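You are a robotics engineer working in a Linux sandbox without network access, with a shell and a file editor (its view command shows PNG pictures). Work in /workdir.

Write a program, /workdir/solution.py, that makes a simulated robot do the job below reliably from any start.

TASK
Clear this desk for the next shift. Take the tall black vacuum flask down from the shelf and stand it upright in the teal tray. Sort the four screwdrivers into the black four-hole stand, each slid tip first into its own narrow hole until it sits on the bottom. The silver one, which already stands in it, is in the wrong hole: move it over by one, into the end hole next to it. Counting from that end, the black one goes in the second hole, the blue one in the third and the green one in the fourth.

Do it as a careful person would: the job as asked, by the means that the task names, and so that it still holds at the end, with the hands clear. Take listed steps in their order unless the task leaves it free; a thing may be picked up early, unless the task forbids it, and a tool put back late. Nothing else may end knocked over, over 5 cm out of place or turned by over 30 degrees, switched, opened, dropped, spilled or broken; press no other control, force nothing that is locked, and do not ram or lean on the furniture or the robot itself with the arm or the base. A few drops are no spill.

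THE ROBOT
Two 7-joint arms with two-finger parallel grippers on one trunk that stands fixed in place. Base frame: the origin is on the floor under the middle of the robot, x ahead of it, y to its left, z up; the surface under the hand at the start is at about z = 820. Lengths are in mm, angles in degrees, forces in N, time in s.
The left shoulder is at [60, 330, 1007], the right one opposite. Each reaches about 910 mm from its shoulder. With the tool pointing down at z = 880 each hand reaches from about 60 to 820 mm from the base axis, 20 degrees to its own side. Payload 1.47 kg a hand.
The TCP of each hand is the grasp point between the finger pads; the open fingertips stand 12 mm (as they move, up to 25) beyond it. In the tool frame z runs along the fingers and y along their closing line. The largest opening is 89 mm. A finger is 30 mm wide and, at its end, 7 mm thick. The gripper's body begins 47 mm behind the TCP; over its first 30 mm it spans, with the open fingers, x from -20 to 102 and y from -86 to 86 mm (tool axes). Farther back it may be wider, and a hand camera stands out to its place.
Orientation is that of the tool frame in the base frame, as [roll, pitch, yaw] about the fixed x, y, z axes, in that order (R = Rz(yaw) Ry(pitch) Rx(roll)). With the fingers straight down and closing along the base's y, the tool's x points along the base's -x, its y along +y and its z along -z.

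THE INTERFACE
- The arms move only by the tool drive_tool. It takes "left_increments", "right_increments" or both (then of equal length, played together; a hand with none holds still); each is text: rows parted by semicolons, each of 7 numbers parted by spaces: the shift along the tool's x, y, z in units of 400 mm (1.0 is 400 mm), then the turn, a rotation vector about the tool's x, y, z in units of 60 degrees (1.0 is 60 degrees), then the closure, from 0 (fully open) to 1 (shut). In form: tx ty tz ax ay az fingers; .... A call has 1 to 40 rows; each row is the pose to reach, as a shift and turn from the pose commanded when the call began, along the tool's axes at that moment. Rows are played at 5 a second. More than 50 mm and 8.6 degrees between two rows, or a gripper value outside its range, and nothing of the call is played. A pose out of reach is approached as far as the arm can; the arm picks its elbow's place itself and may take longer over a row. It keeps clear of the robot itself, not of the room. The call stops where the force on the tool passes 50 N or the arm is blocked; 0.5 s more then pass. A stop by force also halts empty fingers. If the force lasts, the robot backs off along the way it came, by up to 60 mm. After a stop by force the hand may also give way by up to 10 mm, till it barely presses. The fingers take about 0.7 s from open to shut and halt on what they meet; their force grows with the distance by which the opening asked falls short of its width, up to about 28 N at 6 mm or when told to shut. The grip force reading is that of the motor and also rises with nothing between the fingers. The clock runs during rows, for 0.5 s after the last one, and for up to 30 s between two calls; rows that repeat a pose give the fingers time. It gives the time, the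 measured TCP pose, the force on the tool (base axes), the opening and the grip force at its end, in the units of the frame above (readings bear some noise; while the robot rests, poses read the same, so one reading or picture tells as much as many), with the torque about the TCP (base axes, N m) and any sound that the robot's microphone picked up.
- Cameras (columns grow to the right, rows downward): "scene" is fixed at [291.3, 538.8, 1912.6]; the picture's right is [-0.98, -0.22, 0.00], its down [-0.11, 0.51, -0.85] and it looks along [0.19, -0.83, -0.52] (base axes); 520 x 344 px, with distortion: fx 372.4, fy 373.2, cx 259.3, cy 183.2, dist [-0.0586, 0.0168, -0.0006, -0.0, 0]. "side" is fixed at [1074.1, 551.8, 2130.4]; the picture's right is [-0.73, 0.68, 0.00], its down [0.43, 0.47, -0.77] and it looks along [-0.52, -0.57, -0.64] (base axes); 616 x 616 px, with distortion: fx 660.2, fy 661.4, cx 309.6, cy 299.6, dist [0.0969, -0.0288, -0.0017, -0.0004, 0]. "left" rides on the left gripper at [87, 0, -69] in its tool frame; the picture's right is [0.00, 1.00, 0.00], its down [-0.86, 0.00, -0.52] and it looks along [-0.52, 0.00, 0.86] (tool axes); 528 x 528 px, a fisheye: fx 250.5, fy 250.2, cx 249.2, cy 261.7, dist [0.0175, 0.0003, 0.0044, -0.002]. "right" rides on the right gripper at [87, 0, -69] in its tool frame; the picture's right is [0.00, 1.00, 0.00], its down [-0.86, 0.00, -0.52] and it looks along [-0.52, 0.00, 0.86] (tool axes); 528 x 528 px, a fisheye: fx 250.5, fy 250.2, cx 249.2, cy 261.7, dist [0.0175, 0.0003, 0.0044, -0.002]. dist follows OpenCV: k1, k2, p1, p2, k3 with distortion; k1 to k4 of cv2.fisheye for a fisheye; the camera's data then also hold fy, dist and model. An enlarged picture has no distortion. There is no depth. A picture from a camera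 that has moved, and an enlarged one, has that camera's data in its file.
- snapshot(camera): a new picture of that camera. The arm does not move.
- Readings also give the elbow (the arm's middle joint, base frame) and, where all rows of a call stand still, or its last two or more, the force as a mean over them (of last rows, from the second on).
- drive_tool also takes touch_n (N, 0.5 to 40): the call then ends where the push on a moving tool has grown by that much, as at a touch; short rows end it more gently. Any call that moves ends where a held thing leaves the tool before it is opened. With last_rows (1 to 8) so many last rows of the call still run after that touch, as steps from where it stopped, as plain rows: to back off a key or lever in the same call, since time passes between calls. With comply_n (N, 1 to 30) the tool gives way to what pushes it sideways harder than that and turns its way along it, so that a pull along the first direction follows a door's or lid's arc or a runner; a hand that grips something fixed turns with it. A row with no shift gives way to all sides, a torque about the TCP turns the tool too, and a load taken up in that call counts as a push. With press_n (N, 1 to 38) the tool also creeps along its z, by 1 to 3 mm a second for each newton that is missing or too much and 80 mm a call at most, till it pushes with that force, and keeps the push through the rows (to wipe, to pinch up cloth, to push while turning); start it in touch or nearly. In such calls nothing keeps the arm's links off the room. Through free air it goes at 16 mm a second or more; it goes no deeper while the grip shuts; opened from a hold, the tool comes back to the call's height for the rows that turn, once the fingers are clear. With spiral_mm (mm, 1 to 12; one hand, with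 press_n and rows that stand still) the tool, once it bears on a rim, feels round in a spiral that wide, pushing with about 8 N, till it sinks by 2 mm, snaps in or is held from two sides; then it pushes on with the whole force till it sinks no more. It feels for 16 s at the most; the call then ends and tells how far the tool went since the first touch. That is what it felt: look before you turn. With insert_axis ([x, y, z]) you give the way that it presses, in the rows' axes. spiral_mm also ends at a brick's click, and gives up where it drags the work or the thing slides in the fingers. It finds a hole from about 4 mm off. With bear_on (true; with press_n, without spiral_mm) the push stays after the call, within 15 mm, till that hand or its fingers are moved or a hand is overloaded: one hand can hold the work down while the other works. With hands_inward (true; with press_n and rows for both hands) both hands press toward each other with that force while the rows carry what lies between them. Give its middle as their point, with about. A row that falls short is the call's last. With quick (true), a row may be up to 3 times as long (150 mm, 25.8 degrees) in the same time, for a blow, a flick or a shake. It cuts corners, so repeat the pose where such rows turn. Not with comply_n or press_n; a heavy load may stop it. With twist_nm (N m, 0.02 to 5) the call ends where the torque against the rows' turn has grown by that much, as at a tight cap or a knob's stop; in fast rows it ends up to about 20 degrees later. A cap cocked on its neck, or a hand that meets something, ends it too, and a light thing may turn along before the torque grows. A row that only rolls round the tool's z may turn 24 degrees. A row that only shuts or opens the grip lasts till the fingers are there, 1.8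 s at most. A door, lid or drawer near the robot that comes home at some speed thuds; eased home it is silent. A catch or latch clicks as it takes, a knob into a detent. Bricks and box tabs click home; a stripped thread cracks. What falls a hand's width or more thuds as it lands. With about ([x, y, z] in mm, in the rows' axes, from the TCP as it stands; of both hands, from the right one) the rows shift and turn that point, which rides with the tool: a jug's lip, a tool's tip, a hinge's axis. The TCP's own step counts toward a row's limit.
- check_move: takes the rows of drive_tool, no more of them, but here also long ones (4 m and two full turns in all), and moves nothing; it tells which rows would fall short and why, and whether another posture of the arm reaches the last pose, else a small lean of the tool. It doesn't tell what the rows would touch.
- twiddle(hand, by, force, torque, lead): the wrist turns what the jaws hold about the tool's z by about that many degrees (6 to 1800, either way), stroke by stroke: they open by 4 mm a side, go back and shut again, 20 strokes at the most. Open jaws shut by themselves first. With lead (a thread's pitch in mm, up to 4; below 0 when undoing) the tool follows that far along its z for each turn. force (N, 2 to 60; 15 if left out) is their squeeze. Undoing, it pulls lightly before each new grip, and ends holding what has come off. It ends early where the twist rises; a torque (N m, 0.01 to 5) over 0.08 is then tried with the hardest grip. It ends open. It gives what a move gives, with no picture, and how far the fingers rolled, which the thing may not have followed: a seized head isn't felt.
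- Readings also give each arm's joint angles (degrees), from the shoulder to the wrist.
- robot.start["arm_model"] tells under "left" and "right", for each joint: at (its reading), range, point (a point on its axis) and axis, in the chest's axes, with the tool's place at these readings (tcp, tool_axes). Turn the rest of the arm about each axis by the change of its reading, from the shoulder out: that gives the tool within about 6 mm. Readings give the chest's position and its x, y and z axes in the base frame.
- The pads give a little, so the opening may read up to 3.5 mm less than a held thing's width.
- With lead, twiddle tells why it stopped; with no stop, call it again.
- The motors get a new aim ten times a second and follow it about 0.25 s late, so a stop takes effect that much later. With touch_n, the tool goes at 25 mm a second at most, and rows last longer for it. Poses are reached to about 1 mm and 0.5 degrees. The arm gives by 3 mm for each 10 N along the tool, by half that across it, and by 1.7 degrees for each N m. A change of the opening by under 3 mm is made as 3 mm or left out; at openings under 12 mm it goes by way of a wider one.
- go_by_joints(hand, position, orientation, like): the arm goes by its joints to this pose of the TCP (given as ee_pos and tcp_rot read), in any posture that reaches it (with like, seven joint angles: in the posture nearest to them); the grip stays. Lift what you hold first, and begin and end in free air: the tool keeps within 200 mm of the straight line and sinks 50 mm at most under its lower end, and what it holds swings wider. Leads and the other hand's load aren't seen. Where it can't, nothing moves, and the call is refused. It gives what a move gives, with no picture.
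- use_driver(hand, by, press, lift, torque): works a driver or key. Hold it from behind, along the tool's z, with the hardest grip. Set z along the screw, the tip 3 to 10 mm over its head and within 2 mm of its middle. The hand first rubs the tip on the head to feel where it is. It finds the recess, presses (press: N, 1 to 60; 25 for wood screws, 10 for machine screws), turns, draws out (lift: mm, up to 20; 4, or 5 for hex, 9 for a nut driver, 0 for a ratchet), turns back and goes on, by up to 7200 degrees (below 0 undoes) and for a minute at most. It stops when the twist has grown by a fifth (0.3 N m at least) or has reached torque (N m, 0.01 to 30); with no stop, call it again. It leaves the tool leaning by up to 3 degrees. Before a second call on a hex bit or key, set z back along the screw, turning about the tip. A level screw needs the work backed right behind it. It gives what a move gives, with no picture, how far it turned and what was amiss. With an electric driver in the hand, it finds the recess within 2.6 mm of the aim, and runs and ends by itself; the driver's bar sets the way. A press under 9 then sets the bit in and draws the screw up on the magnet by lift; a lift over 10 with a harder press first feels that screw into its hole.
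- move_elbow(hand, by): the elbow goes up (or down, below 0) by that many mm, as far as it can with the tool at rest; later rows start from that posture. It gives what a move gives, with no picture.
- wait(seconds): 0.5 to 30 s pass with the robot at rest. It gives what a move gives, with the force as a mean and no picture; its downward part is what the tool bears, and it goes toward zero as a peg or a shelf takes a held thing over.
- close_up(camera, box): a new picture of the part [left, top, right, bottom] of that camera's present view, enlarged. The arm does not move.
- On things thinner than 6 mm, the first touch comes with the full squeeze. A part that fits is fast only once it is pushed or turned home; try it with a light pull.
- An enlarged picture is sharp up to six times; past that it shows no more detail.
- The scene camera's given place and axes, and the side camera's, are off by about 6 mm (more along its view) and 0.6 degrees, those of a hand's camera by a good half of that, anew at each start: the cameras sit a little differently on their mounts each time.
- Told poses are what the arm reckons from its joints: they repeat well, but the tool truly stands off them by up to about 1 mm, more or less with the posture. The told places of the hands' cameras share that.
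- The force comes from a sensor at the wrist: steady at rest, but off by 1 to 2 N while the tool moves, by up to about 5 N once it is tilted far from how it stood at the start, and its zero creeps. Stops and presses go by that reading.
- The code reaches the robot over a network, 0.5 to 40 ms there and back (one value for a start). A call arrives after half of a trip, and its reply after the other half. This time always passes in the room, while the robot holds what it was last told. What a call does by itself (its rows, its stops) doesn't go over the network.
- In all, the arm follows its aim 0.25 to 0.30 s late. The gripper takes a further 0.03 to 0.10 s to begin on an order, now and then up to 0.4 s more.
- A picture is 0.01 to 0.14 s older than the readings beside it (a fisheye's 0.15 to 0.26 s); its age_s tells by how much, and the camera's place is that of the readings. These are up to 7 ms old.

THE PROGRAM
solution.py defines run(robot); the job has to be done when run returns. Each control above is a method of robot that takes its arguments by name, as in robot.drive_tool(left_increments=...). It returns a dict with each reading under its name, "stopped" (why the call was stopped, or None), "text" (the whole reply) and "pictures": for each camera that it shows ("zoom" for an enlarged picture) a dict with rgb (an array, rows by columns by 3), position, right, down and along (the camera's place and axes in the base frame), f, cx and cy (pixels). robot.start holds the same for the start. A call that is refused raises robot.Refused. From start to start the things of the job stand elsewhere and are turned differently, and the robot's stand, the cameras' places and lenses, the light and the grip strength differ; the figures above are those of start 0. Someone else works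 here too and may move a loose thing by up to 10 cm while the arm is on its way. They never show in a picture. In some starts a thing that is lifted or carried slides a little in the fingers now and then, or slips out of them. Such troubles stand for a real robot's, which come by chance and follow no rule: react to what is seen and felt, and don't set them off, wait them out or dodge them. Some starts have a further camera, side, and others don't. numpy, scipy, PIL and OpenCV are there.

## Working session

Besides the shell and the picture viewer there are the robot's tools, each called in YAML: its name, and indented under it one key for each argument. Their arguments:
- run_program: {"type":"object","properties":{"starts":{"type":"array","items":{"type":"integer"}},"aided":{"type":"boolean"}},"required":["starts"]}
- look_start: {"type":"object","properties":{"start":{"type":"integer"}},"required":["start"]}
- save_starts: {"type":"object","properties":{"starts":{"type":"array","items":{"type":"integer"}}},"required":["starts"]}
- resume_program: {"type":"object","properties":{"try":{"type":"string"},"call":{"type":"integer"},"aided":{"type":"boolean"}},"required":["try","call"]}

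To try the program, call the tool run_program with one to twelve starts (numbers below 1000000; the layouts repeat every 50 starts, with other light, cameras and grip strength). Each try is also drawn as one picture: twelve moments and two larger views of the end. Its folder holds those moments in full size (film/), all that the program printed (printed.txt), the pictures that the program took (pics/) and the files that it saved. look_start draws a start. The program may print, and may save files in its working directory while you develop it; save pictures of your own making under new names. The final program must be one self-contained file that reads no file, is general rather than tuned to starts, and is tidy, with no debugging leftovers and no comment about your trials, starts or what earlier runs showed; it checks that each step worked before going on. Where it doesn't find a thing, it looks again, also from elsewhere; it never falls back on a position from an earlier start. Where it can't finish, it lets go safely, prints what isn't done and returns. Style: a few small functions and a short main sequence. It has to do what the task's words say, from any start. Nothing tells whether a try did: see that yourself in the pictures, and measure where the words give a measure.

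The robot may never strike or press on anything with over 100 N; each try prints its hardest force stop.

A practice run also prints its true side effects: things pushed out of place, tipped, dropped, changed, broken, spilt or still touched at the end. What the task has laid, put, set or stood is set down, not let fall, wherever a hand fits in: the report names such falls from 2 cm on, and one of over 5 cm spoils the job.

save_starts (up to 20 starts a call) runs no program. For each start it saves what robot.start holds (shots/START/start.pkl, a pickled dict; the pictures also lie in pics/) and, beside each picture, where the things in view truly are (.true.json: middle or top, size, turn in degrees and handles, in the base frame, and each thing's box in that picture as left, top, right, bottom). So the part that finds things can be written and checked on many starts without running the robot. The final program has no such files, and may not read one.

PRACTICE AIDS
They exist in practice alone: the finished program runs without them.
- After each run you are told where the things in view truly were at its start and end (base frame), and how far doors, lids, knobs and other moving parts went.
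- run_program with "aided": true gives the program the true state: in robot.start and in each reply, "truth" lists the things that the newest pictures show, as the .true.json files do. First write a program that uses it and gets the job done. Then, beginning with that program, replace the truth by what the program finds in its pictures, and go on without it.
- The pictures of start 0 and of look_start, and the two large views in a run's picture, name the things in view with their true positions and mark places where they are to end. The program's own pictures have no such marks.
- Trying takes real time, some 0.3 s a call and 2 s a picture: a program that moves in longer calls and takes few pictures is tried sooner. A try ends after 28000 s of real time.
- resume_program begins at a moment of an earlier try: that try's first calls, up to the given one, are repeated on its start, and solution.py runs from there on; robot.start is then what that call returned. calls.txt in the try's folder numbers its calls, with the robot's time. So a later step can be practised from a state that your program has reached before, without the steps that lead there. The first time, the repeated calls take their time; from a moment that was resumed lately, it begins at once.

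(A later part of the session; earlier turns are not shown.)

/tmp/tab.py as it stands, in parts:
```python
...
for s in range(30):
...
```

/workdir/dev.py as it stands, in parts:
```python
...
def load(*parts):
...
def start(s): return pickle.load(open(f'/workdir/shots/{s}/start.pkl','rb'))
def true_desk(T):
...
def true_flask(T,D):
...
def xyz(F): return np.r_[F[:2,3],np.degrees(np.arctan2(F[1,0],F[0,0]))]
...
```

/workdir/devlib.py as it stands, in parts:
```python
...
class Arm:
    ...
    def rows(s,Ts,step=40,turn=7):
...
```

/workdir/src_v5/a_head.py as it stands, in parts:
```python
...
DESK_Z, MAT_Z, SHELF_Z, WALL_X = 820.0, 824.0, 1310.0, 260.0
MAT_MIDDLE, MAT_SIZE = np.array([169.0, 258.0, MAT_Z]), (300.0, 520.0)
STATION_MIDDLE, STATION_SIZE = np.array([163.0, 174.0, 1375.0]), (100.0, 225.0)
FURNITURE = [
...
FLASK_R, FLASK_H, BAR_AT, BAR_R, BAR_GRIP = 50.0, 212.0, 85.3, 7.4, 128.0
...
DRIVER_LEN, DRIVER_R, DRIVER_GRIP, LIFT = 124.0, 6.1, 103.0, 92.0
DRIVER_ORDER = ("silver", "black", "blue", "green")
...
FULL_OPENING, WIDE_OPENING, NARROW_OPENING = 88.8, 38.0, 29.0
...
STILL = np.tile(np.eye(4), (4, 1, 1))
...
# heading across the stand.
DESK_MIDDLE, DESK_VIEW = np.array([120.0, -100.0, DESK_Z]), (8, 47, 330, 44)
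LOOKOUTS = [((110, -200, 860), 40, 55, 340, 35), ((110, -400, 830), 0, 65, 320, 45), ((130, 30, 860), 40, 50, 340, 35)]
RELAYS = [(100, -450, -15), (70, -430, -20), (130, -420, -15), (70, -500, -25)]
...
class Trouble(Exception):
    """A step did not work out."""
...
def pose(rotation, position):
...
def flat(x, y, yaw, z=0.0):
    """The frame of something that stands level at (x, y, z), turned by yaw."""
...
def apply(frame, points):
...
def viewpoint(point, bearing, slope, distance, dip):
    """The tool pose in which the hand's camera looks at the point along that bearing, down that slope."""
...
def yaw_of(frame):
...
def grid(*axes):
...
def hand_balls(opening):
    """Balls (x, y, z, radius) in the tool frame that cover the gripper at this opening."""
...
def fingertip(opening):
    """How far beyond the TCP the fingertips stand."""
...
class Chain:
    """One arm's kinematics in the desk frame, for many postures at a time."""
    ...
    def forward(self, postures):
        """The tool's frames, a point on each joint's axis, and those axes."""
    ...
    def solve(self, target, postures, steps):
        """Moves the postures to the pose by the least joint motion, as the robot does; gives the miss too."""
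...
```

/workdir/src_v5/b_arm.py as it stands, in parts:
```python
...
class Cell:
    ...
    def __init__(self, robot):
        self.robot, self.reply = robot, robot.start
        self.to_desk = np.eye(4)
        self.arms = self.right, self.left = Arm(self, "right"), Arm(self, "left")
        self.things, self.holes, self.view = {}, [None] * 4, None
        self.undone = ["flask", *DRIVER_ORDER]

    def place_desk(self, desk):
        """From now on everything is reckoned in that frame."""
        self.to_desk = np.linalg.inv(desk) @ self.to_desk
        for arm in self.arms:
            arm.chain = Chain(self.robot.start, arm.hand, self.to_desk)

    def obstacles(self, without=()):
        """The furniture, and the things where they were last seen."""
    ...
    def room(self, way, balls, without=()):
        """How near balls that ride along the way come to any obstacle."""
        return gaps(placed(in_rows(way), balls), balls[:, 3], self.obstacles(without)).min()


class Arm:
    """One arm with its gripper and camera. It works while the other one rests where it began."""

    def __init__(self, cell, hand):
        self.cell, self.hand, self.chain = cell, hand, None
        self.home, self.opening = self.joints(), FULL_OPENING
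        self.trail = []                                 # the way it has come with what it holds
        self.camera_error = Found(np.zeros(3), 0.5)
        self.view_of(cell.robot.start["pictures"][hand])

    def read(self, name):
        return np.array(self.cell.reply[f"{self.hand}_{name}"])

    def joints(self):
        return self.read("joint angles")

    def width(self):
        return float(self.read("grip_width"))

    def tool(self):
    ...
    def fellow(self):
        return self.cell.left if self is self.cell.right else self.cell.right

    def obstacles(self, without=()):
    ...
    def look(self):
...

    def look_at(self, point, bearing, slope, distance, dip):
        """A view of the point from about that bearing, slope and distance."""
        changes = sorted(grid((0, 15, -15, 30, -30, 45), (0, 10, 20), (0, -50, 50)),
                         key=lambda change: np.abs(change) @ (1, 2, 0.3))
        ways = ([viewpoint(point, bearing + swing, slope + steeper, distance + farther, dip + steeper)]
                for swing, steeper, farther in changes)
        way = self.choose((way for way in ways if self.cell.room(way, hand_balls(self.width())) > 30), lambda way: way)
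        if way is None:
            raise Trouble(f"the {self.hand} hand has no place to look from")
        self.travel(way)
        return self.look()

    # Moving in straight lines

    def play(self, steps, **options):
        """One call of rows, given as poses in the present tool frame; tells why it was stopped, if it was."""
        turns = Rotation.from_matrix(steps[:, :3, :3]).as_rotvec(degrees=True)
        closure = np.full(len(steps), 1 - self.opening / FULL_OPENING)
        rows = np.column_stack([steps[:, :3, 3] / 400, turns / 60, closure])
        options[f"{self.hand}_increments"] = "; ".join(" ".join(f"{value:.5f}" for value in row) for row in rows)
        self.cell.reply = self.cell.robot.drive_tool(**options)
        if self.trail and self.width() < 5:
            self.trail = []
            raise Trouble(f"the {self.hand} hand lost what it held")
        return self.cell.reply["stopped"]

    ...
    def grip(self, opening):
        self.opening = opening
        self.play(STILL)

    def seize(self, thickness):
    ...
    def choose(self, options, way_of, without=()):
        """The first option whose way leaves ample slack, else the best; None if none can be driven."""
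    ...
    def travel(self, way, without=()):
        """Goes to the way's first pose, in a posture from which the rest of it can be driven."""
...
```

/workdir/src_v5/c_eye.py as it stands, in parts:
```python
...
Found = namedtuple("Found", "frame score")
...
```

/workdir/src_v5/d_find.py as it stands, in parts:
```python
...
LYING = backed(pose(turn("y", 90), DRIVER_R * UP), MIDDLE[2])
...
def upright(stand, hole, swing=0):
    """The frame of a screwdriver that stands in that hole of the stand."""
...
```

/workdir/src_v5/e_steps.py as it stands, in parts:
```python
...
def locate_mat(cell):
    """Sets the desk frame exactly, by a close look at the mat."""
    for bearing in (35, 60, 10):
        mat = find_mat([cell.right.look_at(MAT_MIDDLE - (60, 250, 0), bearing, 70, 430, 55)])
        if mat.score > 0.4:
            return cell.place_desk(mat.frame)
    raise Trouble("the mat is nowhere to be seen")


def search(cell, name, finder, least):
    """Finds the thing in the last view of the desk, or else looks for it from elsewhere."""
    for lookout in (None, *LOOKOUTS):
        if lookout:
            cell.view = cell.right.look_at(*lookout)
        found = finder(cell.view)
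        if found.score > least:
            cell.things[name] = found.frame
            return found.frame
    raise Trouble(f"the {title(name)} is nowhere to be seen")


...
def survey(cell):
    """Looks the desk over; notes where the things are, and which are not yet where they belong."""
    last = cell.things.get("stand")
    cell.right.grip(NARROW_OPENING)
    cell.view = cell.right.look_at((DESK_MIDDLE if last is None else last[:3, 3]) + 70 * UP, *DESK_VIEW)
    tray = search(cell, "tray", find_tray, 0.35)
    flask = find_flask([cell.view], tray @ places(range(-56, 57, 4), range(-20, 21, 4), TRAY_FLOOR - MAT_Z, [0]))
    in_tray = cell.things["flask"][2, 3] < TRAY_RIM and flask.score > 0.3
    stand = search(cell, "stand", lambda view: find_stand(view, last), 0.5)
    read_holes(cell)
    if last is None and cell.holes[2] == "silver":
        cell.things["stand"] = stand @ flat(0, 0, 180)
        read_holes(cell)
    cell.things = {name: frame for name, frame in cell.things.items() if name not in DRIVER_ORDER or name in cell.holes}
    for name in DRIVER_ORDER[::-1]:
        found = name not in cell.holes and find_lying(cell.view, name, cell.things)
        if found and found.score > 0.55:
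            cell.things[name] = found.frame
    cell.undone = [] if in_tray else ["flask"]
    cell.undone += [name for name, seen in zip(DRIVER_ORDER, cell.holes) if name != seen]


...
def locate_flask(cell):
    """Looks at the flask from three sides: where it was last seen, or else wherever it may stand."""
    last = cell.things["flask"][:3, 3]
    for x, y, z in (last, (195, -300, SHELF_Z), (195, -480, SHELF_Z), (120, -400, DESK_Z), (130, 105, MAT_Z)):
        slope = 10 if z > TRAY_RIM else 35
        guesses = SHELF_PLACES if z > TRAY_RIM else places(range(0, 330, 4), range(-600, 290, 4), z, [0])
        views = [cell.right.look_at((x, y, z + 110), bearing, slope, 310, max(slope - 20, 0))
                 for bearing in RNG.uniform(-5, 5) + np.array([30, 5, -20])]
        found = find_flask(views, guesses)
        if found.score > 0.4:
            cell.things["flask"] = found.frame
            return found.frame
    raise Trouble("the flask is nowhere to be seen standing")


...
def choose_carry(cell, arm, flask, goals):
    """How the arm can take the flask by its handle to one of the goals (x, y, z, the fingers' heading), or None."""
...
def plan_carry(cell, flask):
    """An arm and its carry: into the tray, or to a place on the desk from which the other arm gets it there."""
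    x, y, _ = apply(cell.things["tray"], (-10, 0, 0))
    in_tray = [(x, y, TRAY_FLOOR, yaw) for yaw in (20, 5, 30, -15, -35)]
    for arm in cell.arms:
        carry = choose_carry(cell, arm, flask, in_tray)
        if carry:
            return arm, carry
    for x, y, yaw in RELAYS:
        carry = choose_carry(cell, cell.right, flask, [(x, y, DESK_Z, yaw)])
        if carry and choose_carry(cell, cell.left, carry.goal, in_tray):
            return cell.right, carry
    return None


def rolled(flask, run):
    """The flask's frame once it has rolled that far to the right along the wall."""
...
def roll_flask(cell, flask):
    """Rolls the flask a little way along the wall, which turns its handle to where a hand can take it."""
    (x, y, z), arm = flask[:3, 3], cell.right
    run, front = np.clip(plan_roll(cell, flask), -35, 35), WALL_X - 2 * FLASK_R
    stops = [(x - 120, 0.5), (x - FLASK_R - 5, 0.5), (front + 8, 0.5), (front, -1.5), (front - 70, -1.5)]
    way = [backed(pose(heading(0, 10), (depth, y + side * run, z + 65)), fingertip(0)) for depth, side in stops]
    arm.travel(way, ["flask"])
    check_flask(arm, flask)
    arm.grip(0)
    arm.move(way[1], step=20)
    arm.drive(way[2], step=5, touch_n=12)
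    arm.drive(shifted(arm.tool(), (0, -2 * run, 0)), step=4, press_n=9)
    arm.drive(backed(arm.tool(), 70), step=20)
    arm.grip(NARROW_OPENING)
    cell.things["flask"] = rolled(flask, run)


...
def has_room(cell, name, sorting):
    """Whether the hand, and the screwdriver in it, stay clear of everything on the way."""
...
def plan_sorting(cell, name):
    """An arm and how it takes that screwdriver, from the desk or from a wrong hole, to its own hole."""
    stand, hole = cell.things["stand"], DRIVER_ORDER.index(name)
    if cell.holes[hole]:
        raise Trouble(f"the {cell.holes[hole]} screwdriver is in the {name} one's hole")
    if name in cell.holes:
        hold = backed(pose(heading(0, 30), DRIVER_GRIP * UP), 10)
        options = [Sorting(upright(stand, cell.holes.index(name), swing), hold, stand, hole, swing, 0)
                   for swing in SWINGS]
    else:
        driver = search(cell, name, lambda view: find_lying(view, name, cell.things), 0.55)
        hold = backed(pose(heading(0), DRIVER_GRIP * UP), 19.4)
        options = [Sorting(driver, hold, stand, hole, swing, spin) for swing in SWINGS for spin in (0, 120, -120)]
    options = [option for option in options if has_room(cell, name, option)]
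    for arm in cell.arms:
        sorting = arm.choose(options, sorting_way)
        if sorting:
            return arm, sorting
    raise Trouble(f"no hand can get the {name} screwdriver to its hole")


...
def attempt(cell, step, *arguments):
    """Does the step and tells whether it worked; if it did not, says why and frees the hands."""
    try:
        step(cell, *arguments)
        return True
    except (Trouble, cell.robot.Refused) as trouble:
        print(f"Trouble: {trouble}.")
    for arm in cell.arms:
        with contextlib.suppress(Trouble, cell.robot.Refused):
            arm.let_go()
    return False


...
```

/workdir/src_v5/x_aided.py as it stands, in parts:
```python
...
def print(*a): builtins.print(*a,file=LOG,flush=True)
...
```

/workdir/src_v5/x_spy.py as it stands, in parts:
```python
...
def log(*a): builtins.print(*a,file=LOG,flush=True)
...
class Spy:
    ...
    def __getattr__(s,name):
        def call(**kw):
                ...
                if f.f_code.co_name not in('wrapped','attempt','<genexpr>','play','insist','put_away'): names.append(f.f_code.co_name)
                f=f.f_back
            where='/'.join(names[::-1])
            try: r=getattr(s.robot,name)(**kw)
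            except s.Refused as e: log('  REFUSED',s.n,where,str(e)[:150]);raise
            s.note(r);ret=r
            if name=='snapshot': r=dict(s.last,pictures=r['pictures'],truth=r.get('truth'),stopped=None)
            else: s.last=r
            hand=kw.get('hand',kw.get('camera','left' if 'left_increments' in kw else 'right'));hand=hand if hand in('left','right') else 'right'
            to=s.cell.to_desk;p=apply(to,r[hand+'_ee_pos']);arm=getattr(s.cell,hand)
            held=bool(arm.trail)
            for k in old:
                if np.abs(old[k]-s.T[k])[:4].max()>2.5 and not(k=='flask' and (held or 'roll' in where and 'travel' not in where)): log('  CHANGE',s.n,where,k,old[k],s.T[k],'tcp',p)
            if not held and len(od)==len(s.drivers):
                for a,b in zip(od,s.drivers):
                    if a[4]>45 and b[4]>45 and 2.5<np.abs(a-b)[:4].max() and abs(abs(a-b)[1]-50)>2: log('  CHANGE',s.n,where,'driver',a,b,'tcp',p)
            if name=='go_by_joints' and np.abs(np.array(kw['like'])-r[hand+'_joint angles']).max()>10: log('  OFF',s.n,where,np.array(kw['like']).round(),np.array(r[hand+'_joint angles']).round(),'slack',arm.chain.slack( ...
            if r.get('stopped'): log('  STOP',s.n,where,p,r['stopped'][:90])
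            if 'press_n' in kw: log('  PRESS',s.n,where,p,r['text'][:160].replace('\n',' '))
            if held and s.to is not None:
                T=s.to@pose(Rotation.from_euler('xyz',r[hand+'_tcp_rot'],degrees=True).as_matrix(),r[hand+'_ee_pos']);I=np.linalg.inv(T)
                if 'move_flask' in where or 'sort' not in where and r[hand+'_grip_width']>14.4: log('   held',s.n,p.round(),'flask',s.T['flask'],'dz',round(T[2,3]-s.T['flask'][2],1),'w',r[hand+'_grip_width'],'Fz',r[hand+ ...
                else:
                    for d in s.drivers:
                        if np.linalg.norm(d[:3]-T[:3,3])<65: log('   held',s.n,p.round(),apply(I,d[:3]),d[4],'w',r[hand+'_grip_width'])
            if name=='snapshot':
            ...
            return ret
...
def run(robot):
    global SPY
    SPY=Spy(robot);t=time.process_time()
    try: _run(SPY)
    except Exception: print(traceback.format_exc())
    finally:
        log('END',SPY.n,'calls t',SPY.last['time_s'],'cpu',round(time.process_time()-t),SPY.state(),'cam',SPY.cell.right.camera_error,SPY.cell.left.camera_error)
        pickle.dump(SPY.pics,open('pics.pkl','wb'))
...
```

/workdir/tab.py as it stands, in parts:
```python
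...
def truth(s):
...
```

View /workdir/runs/030_start42/film.png

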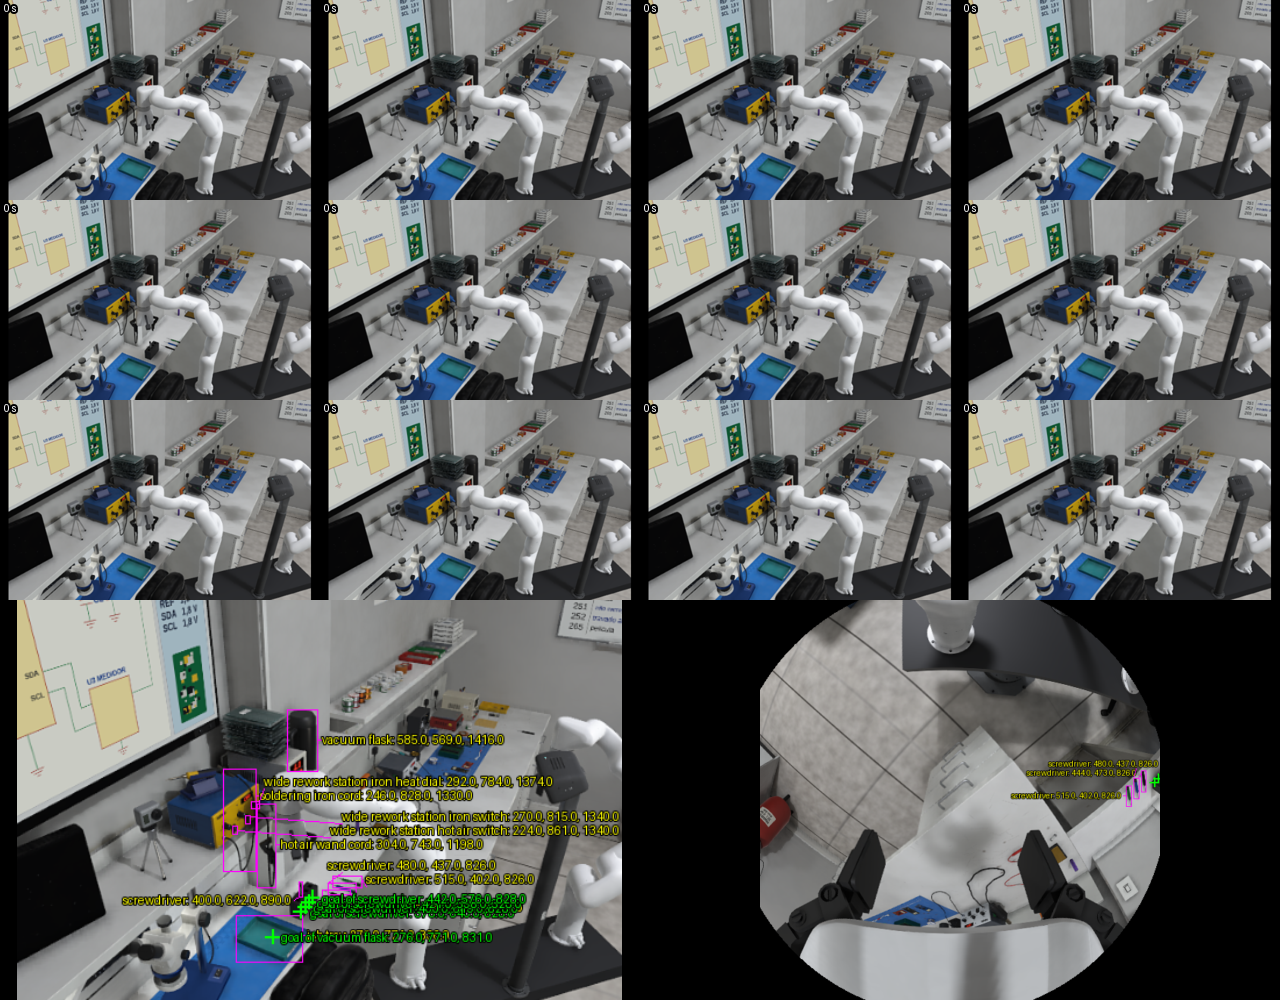

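View /workdir/runs/030_start45/film.png

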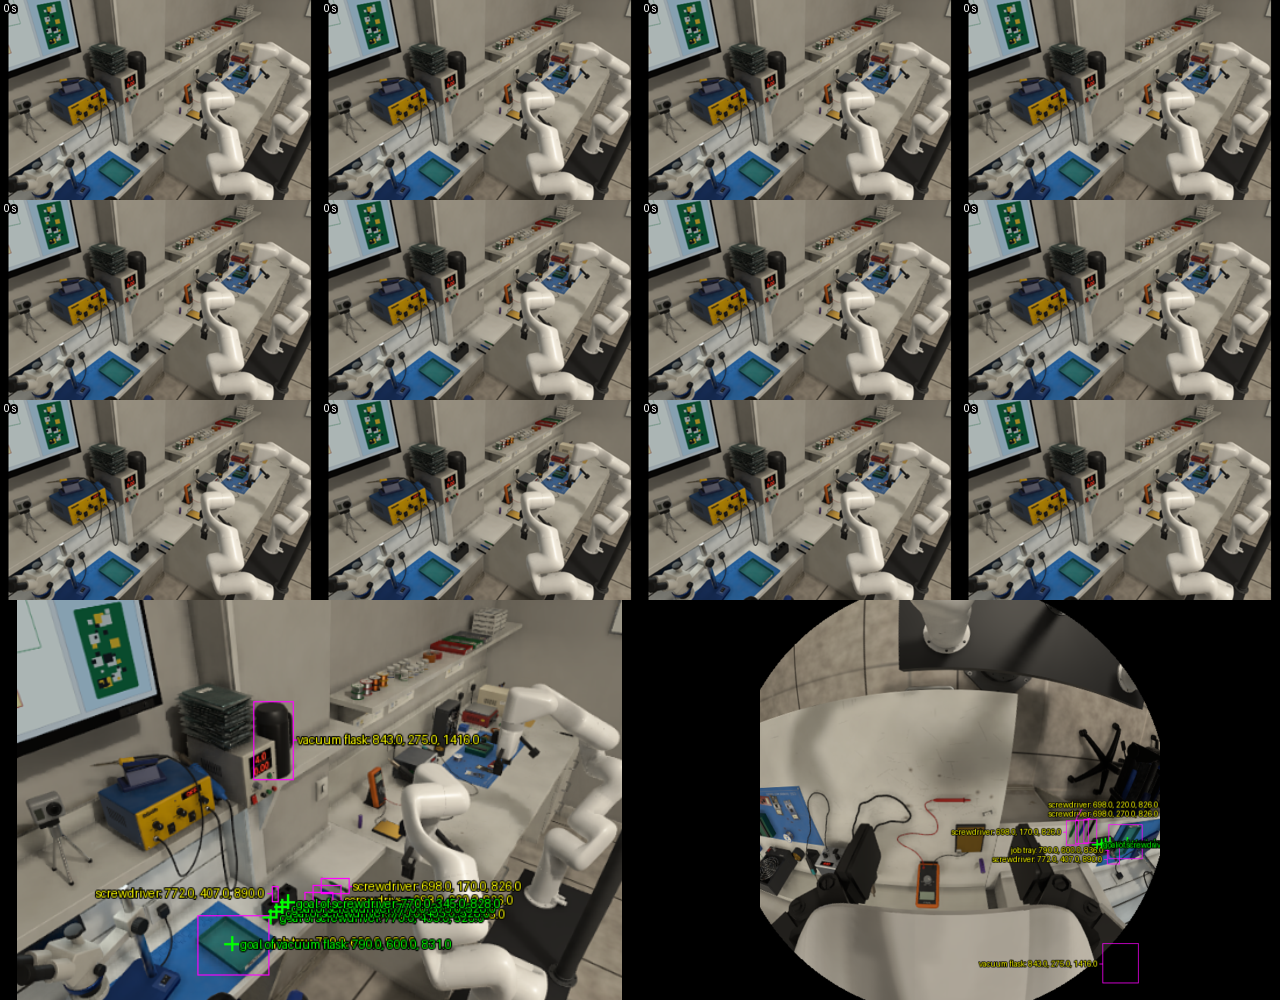

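```bash
cd /workdir && ls shots | sort -n | tr '\n' ' '; cat t7.py; cat tab.py | head -20; cat > t29.py <<'E'
from dev import *
import collections,os
R=collections.defaultdict(list)
for s in range(50):
    if not os.path.exists(f'shots/{s}'): print('no',s);continue
    T=truth(s);D=true_desk(T);I=np.linalg.inv(D);st=start(s);f=true_flask(T,D)
    R[tuple(np.round(xyz(I)/5).astype(int)*5)].append((s,f.round().astype(int).tolist()))
for k,v in R.items():
    s=v[0][0];st=start(s);I=np.linalg.inv(true_desk(truth(s)))
    print([int(x) for x in k],len(v),'hands',*[(I@np.r_[st[h+'_ee_pos'],1])[:3].round() for h in('right','left')],'cams',list(st['pictures']));print('    ',v)
E
python t29.py
```

```text
0 1 2 3 4 5 6 7 8 9 10 11 12 13 14 15 16 17 18 19 20 21 22 23 24 25 26 27 28 29 30 31 32 33 34 35 36 37 38 39 40 41 42 43 44 45 46 47 48 49 # offline planning test with true places
from dev import *
g=load('a_head','c_eye','d_find','b_arm','e_steps');globals().update(g)
class Rob:
    class Refused(Exception):pass
    def __init__(s,st): s.start=st
def mk(s):
    st=start(s);T=truth(s);D=true_desk(T);c=Cell(Rob(st));c.place_desk(D)
    c.things={'flask':flat(*true_flask(T,D),SHELF_Z),'tray':flat(130,105,0,824),'stand':flat(110,-105,0,820)}
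    c.things['silver']=upright(c.things['stand'],1,0);c.holes=[None,'silver',None,None]
    for k,n in enumerate(DRIVER_ORDER[1:]): c.things[n]=flat(18,-225-50*k,180,820)@LYING
    return c
def best(arm,way,wo=()):
    return arm.rate(way,arm.obstacles(wo))[1].max(initial=-99)
if __name__=='__main__':
  for s in (0,3,5,8,11):
    c=mk(s);a=c.right;print('start',s,'cam',a.camera_error,c.left.camera_error)
    for name,P,(b,sl,d,dip) in (('mat',MAT_MIDDLE-(60,250,0),(35,70,430,55)),('stand',(110,-105,890),STAND_VIEW),('stand',(110,-105,890),(15,50,270,40)),('stand',(110,-105,890),(15,45,270,35)),('fl',(200,-200,1420),(0,10,310,0)),('fl',(200,-450,1420),(0,10,310,0))):
        out=[]
        for sw in (-20,0,15,25,45):
            w=[viewpoint(np.array(P),b+sw,sl,d,dip)];out.append((round(best(a,w)),round(c.room(w,hand_balls(30)))))
        print('  ',name,(b,sl,d,dip),viewpoint(np.array(P),b,sl,d,dip)[:3,3],out)
import pickle,json,glob,sys
import numpy as np
def truth(s):
    T={}
    for f in glob.glob(f'shots/{s}/pics/*.true.json'):
        for t in json.load(open(f))['things']:
            k=(t['name'],tuple(t.get('centre',t.get('top',[]))))
            T[k]=t
    return list(T.values())
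if __name__=='__main__':
  for s in range(30):
    st=pickle.load(open(f'shots/{s}/start.pkl','rb'))
    T=truth(s)
    h=[t for t in T if t['name']=='desk stand hole one']
    if not h: print(s,'no hole',[t['name'] for t in T]);continue
    h=h[0]
    a=np.radians(h['yaw']+90)
    R=np.array([[np.cos(a),-np.sin(a)],[np.sin(a),np.cos(a)]])
    o=np.array(h['top'][:2])
    L=lambda p:tuple(int(x) for x in np.round(R.T@(np.array(p[:2])-o)))
[-660, -195, 45] 31 hands [ -26. -566. 1229.] [-662.  269. 1230.] cams ['scene', 'right', 'left', 'side']
     [(0, [188, -244, 76]), (1, [192, -235, -59]), (2, [199, -357, 98]), (4, [197, -331, 70]), (6, [194, -249, -47]), (7, [210, -316, -81]), (9, [198, -279, -81]), (14, [198, -266, 50]), (15, [210, -299, -82]), (16, [200, -318, 70]), (17, [210, -329, 110]), (18, [208, -368, -79]), (19, [197, -276, -51]), (20, [196, -372, -78]), (21, [190, -267, 50]), (22, [192, -280, -72]), (25, [210, -349, -106]), (26, [190, -240, -62]), (27, [210, -286, -101]), (29, [192, -285, -92]), (30, [189, -316, 94]), (32, [189, -249, -69]), (34, [200, -339, -54]), (36, [204, -420, -84]), (37, [195, -252, 79]), (40, [210, -357, 109]), (41, [191, -330, -97]), (43, [204, -342, -68]), (44, [197, -349, 53]), (48, [208, -359, -59]), (49, [206, -361, 109])]
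[-510, -145, 45] 4 hands [  28. -469. 1230.] [-512.  319. 1230.] cams ['scene', 'right', 'left', 'side']
     [(3, [208, -242, 89]), (31, [190, -311, 53]), (33, [192, -360, -69]), (47, [199, -318, -75])]
[-560, -95, 45] 1 hands [  73. -466. 1229.] [-563.  369. 1230.] cams ['scene', 'right', 'left', 'side']
     [(5, [197, -189, -90])]
[-560, -145, 45] 4 hands [  74. -515. 1230.] [-563.  320. 1230.] cams ['scene', 'right', 'left', 'side']
     [(8, [199, -227, -90]), (10, [191, -212, -79]), (12, [189, -295, -74]), (24, [196, -295, -79])]
[-610, -245, 0] 7 hands [-283. -575. 1230.] [-283.   85. 1230.] cams ['scene', 'right', 'left', 'side']
     [(11, [184, -404, -80]), (13, [208, -423, 108]), (23, [181, -385, 91]), (28, [198, -475, 69]), (35, [191, -353, 91]), (38, [199, -433, -100]), (39, [204, -428, -60])]
[-610, -245, -45] 1 hands [-612. -710. 1229.] [  24.  125. 1229.] cams ['scene', 'right', 'left', 'side']
     [(42, [207, -280, 93])]
[-660, -495, 0] 1 hands [-333. -825. 1229.] [-333. -164. 1230.] cams ['scene', 'right', 'left', 'side']
     [(45, [182, -197, -87])]
[-510, -145, 0] 1 hands [-182. -475. 1230.] [-183.  186. 1229.] cams ['scene', 'right', 'left', 'side']
     [(46, [192, -212, -63])]
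```

```bash
cd /workdir && python - <<'E'
def sub(p,*pairs):
    p='src/'+p+'.py';s=open(p).read()
    for a,b in pairs:
        assert s.count(a)==1,a
        s=s.replace(a,b)
    open(p,'w').write(s)
sub('a_head',
('''STATION_MIDDLE, STATION_SIZE =''','''DESK_MIDDLE, WORK_MIDDLE = np.array([120.0, -100.0, DESK_Z]), np.array([120.0, -280.0, 1000.0])
STATION_MIDDLE, STATION_SIZE ='''),
('''DESK_MIDDLE, DESK_VIEW = np.array([120.0, -100.0, DESK_Z]), (8, 47, 330, 44)''','''DESK_VIEW = (8, 47, 330, 44)'''))
s=open('src/b_arm.py').read()
a=s.index('    def look_at(');b=s.index('    # Moving in straight lines')
open('src/b_arm.py','w').write(s[:a]+s[b:])
sub('b_arm',
('''        self.arms = self.right, self.left = Arm(self, "right"), Arm(self, "left")
''','''        self.arms = [Arm(self, "right"), Arm(self, "left")]
'''),
('''        """From now on everything is reckoned in that frame."""''','''        """From now on everything is reckoned in that frame; the arm nearer to the work comes first."""'''),
('''            arm.chain = Chain(self.robot.start, arm.hand, self.to_desk)
''','''            arm.chain = Chain(self.robot.start, arm.hand, self.to_desk)
        self.arms.sort(key=lambda arm: np.linalg.norm(arm.chain.points[1] - WORK_MIDDLE))
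'''),
('''self.obstacles(without)).min()

''','''self.obstacles(without)).min()

    def assign(self, options, way_of, without=()):
        """An arm and an option whose way it can drive, or None."""
        plans = ((arm, arm.choose(options, way_of, without)) for arm in self.arms)
        return next((plan for plan in plans if plan[1]), None)

    def look_at(self, point, bearing, slope, distance, dip, opening=NARROW_OPENING):
        """A hand's view of the point from about that bearing, slope and distance."""
        changes = sorted(grid((0, 15, -15, 30, -30, 45, -45), (0, 10, 20), (0, -50, 50)),
                         key=lambda change: np.abs(change) @ (1, 2, 0.3))
        ways = ([viewpoint(point, bearing + swing, slope + steeper, distance + farther, dip + steeper)]
                for swing, steeper, farther in changes)
        plan = self.assign([way for way in ways if self.room(way, hand_balls(opening)) > 30], lambda way: way)
        if not plan:
            raise Trouble("no hand has a place to look from")
        arm, way = plan
        arm.grip(opening)
        arm.travel(way)
        return arm.look()

'''),
('''        return self.cell.left if self is self.cell.right else self.cell.right
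''','''        return next(arm for arm in self.cell.arms if arm is not self)
'''),
('''        self.opening = opening
        self.play(STILL)
''','''        if opening != self.opening:
            self.opening = opening
            self.play(STILL)
'''))
sub('e_steps',
('cell.right.look_at(MAT_MIDDLE - (60, 250, 0), bearing, 70, 430, 55)','cell.look_at(MAT_MIDDLE - (60, 250, 0), bearing, 70, 430, 55, FULL_OPENING)'),
('cell.right.look_at(*lookout)','cell.look_at(*lookout)'),
('''    cell.right.grip(NARROW_OPENING)
    cell.view = cell.right.look_at(''','''    cell.view = cell.look_at('''),
('views = [cell.right.look_at(','views = [cell.look_at('),
('''    for x, y, yaw in RELAYS:
        carry = choose_carry(cell, cell.right, flask, [(x, y, DESK_Z, yaw)])
        if carry and choose_carry(cell, cell.left, carry.goal, in_tray):
            return cell.right, carry
''','''    for arm, (x, y, yaw) in itertools.product(cell.arms, RELAYS):
        carry = choose_carry(cell, arm, flask, [(x, y, DESK_Z, yaw)])
        if carry and choose_carry(cell, arm.fellow(), carry.goal, in_tray):
            return arm, carry
'''),
('''    (x, y, z), arm = flask[:3, 3], cell.right
''','''    x, y, z = flask[:3, 3]
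'''),
('''    arm.travel(way, ["flask"])
''','''    plan = cell.assign([way], lambda way: way, ["flask"])
    if not plan:
        raise Trouble("no hand can roll the flask")
    arm, way = plan
    arm.grip(NARROW_OPENING)
    arm.travel(way, ["flask"])
'''),
('''    options = [option for option in options if has_room(cell, name, option)]
    for arm in cell.arms:
        sorting = arm.choose(options, sorting_way)
        if sorting:
            return arm, sorting
    raise Trouble(f"no hand can get the {name} screwdriver to its hole")
''','''    plan = cell.assign([option for option in options if has_room(cell, name, option)], sorting_way)
    if not plan:
        raise Trouble(f"no hand can get the {name} screwdriver to its hole")
    return plan
'''))
s=open('src/x_spy.py').read()
s=s.replace("arm=getattr(s.cell,hand)","arm=[a for a in s.cell.arms if a.hand==hand][0]").replace("SPY.cell.right.camera_error,SPY.cell.left.camera_error","[(a.hand,a.camera_error) for a in SPY.cell.arms]")
open('src/x_spy.py','w').write(s)
E
grep -n "cell.right\|cell.left" src/[a-e]_*.py
cat > fake.py <<'E'
# offline run of the whole program on a kinematic stand-in, with true places instead of pictures
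import os
os.environ['OMP_NUM_THREADS']=os.environ['OPENBLAS_NUM_THREADS']='1'
from dev import *
from scipy.spatial.transform import Rotation
import sys
g=load('a_head','c_eye','d_find','b_arm','e_steps');globals().update(g)
ST={}
class Fake:
    class Refused(Exception):pass
    def __init__(s,stand,flask,home=None):
        home={45:0,0:11,-45:42}.get(stand[2],11) if home is None else home
        if home not in ST: ST[home]=start(home)
        s.start=dict(ST[home]);s.to=flat(*stand);s.ch={h:Chain(s.start,h,s.to) for h in('left','right')}
        s.q={h:np.array(s.start[h+'_joint angles']) for h in s.ch};s.w={h:88.8 for h in s.ch};s.n=0
        s.T={'flask':flat(*flask,SHELF_Z),'tray':flat(130,105,0,824),'stand':flat(110,-105,0,820)}
        s.T['silver']=upright(s.T['stand'],1,0)
        for k,n in enumerate(DRIVER_ORDER[1:]): s.T[n]=flat(18,-225-50*k,180,820)@LYING
        s.held={};s.log=[];s.start.update(s.reply());s.start['pictures']={'left':None,'right':None}
    def tool(s,h): return s.ch[h].forward(s.q[h][None])[0][0]
    def reply(s,stopped=None):
        r={'stopped':stopped};s.n+=1
        for h in s.ch:
            T=np.linalg.inv(s.to)@s.tool(h)
            r.update({h+'_ee_pos':T[:3,3],h+'_tcp_rot':Rotation.from_matrix(T[:3,:3]).as_euler('xyz',degrees=True),h+'_joint angles':s.q[h],h+'_grip_width':s.w[h]})
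        return r
    def snapshot(s,camera): s.log.append('look'+camera[0]);return {'pictures':{camera:None}}
    def go_by_joints(s,hand,position,orientation,like): s.q[hand]=np.array(like);return s.reply()
    def drive_tool(s,touch_n=None,press_n=None,**k):
        h='left' if 'left_increments' in k else 'right';rows=np.array([r.split() for r in k[h+'_increments'].split(';')],float);T0=s.tool(h);stop=None
        w=(1-rows[-1,6])*88.8
        if w<1 and h not in s.held:
            for n,F in s.T.items():
                p=apply(F,(BAR_AT,0,BAR_GRIP) if n=='flask' else (0,0,DRIVER_GRIP))
                if n not in('tray','stand') and np.linalg.norm(p-T0[:3,3])<25: s.held[h]=n,np.linalg.inv(T0)@F;s.log.append(h[0].upper()+':'+n)
        if w>20: s.held.pop(h,None)
        s.w[h]=(14.8 if s.held[h][0]=='flask' else 12.2) if h in s.held else w
        for r in rows:
            T=T0@pose(Rotation.from_rotvec(r[3:6]*60,degrees=True).as_matrix(),r[:3]*400)
            q,miss=s.ch[h].solve(T,s.q[h][None],6);s.q[h]=q[0]
            if h in s.held:
                n,rel=s.held[h];s.T[n]=s.tool(h)@rel
                floor=828 if n!='flask' or s.T[n][1,3]>0 else 820
                if touch_n and s.T[n][2,3]<floor+.5: s.T[n][2,3]=floor;stop='touch';break
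            elif touch_n and s.tool(h)[0,3]+fingertip(0)>WALL_X-2*FLASK_R: stop='touch';break
        if press_n and h not in s.held: s.T['flask']=rolled(s.T['flask'],(T0-s.tool(h))[1,3]/2);s.log.append(h[0].upper()+':roll')
        return s.reply(stop)
def go(stand,flask,home=None,verbose=False):
    R=Fake(stand,flask,home);g['RNG']=np.random.default_rng(0)
    Arm.view_of=lambda self,p:None
    def locate_desk(cell): cell.place_desk(np.linalg.inv(R.to));cell.things['flask']=R.T['flask'].copy()
    def level(F): return flat(F[0,3],F[1,3],yaw_of(F),F[2,3])
    def find_flask(views,guesses,sizes=3):
        F=level(R.T['flask']);return Found(F,.8*(np.linalg.norm(guesses[:,:3,3]-F[:3,3],axis=1).min()<12))
    def standing(F): return next((n for n in DRIVER_ORDER if np.linalg.norm((R.T[n]-F)[:3,3])<9),None)
    def say(*a):
        t=' '.join(a);R.log.append('['+t.replace('Trouble: ','')+']' if t[:4]!='Done' else 'DONE')
        if sum('[' in l for l in R.log)>=4: raise KeyboardInterrupt
    g.update(locate_desk=locate_desk,find_mat=lambda v:Found(np.eye(4),1),find_tray=lambda v:Found(R.T['tray'],1),find_stand=lambda v,l:Found(R.T['stand'],1),
        find_flask=find_flask,check_flask=lambda arm,f:level(R.T['flask']),find_lying=lambda v,n,t:Found(R.T[n],1),
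        find_standing=lambda v,st,h:Found(upright(st,h),1.*bool(standing(upright(st,h)))),colour_of=lambda v,F:standing(F),print=say)
    t=time.process_time()
    try: g['run'](R)
    except KeyboardInterrupt: pass
    L=R.log;looks=''.join(l[-1] for l in L if l[:4]=='look')
    return f'{stand} {flask} n={R.n} cpu={time.process_time()-t:.0f} {looks} '+' '.join(l for l in L if l[:4]!='look')
if __name__=='__main__':
    for s in map(int,sys.argv[1:]):
        T=truth(s);D=true_desk(T);print(s,go(tuple(int(x) for x in np.round(xyz(np.linalg.inv(D))/5)*5),true_flask(T,D).round().astype(int).tolist(),s),flush=True)
E
(python fake.py 42 0 11 > o1.txt 2>&1 & python fake.py 45 46 35 > o2.txt 2>&1; wait); cat o1.txt o2.txt
```

```text
42 (-610, -245, -45) [207, -280, 93] n=124 cpu=145 lllllllll [no hand can get at the flask's handle.] L:flask [the left arm found no clear route.] [the left arm found no clear route.] [the left arm found no clear route.]
0 (-660, -195, 45) [188, -244, 76] n=198 cpu=22 rrrrrrrrrrrrrrrrrrrrrr R:roll R:flask R:silver R:black R:blue R:green DONE
11 (-610, -245, 0) [184, -404, -80] n=295 cpu=37 rrrrrrrrrrrrrrrrrrrrrr R:flask L:flask R:silver R:black R:blue R:green DONE
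45 (-660, -495, 0) [182, -197, -87] n=206 cpu=87 llllllllllllllllllllll L:roll L:flask L:silver L:black L:blue L:green DONE
46 (-510, -145, 0) [192, -212, -63] n=169 cpu=14 rrrrrrrrrrrrrrrrrr R:flask R:silver R:black R:blue R:green DONE
35 (-610, -245, 0) [191, -353, 91] n=315 cpu=85 rrrrrrrrrrrrrrrrrrrrrrrrrr R:roll R:flask L:flask R:silver R:black R:blue R:green DONE
```

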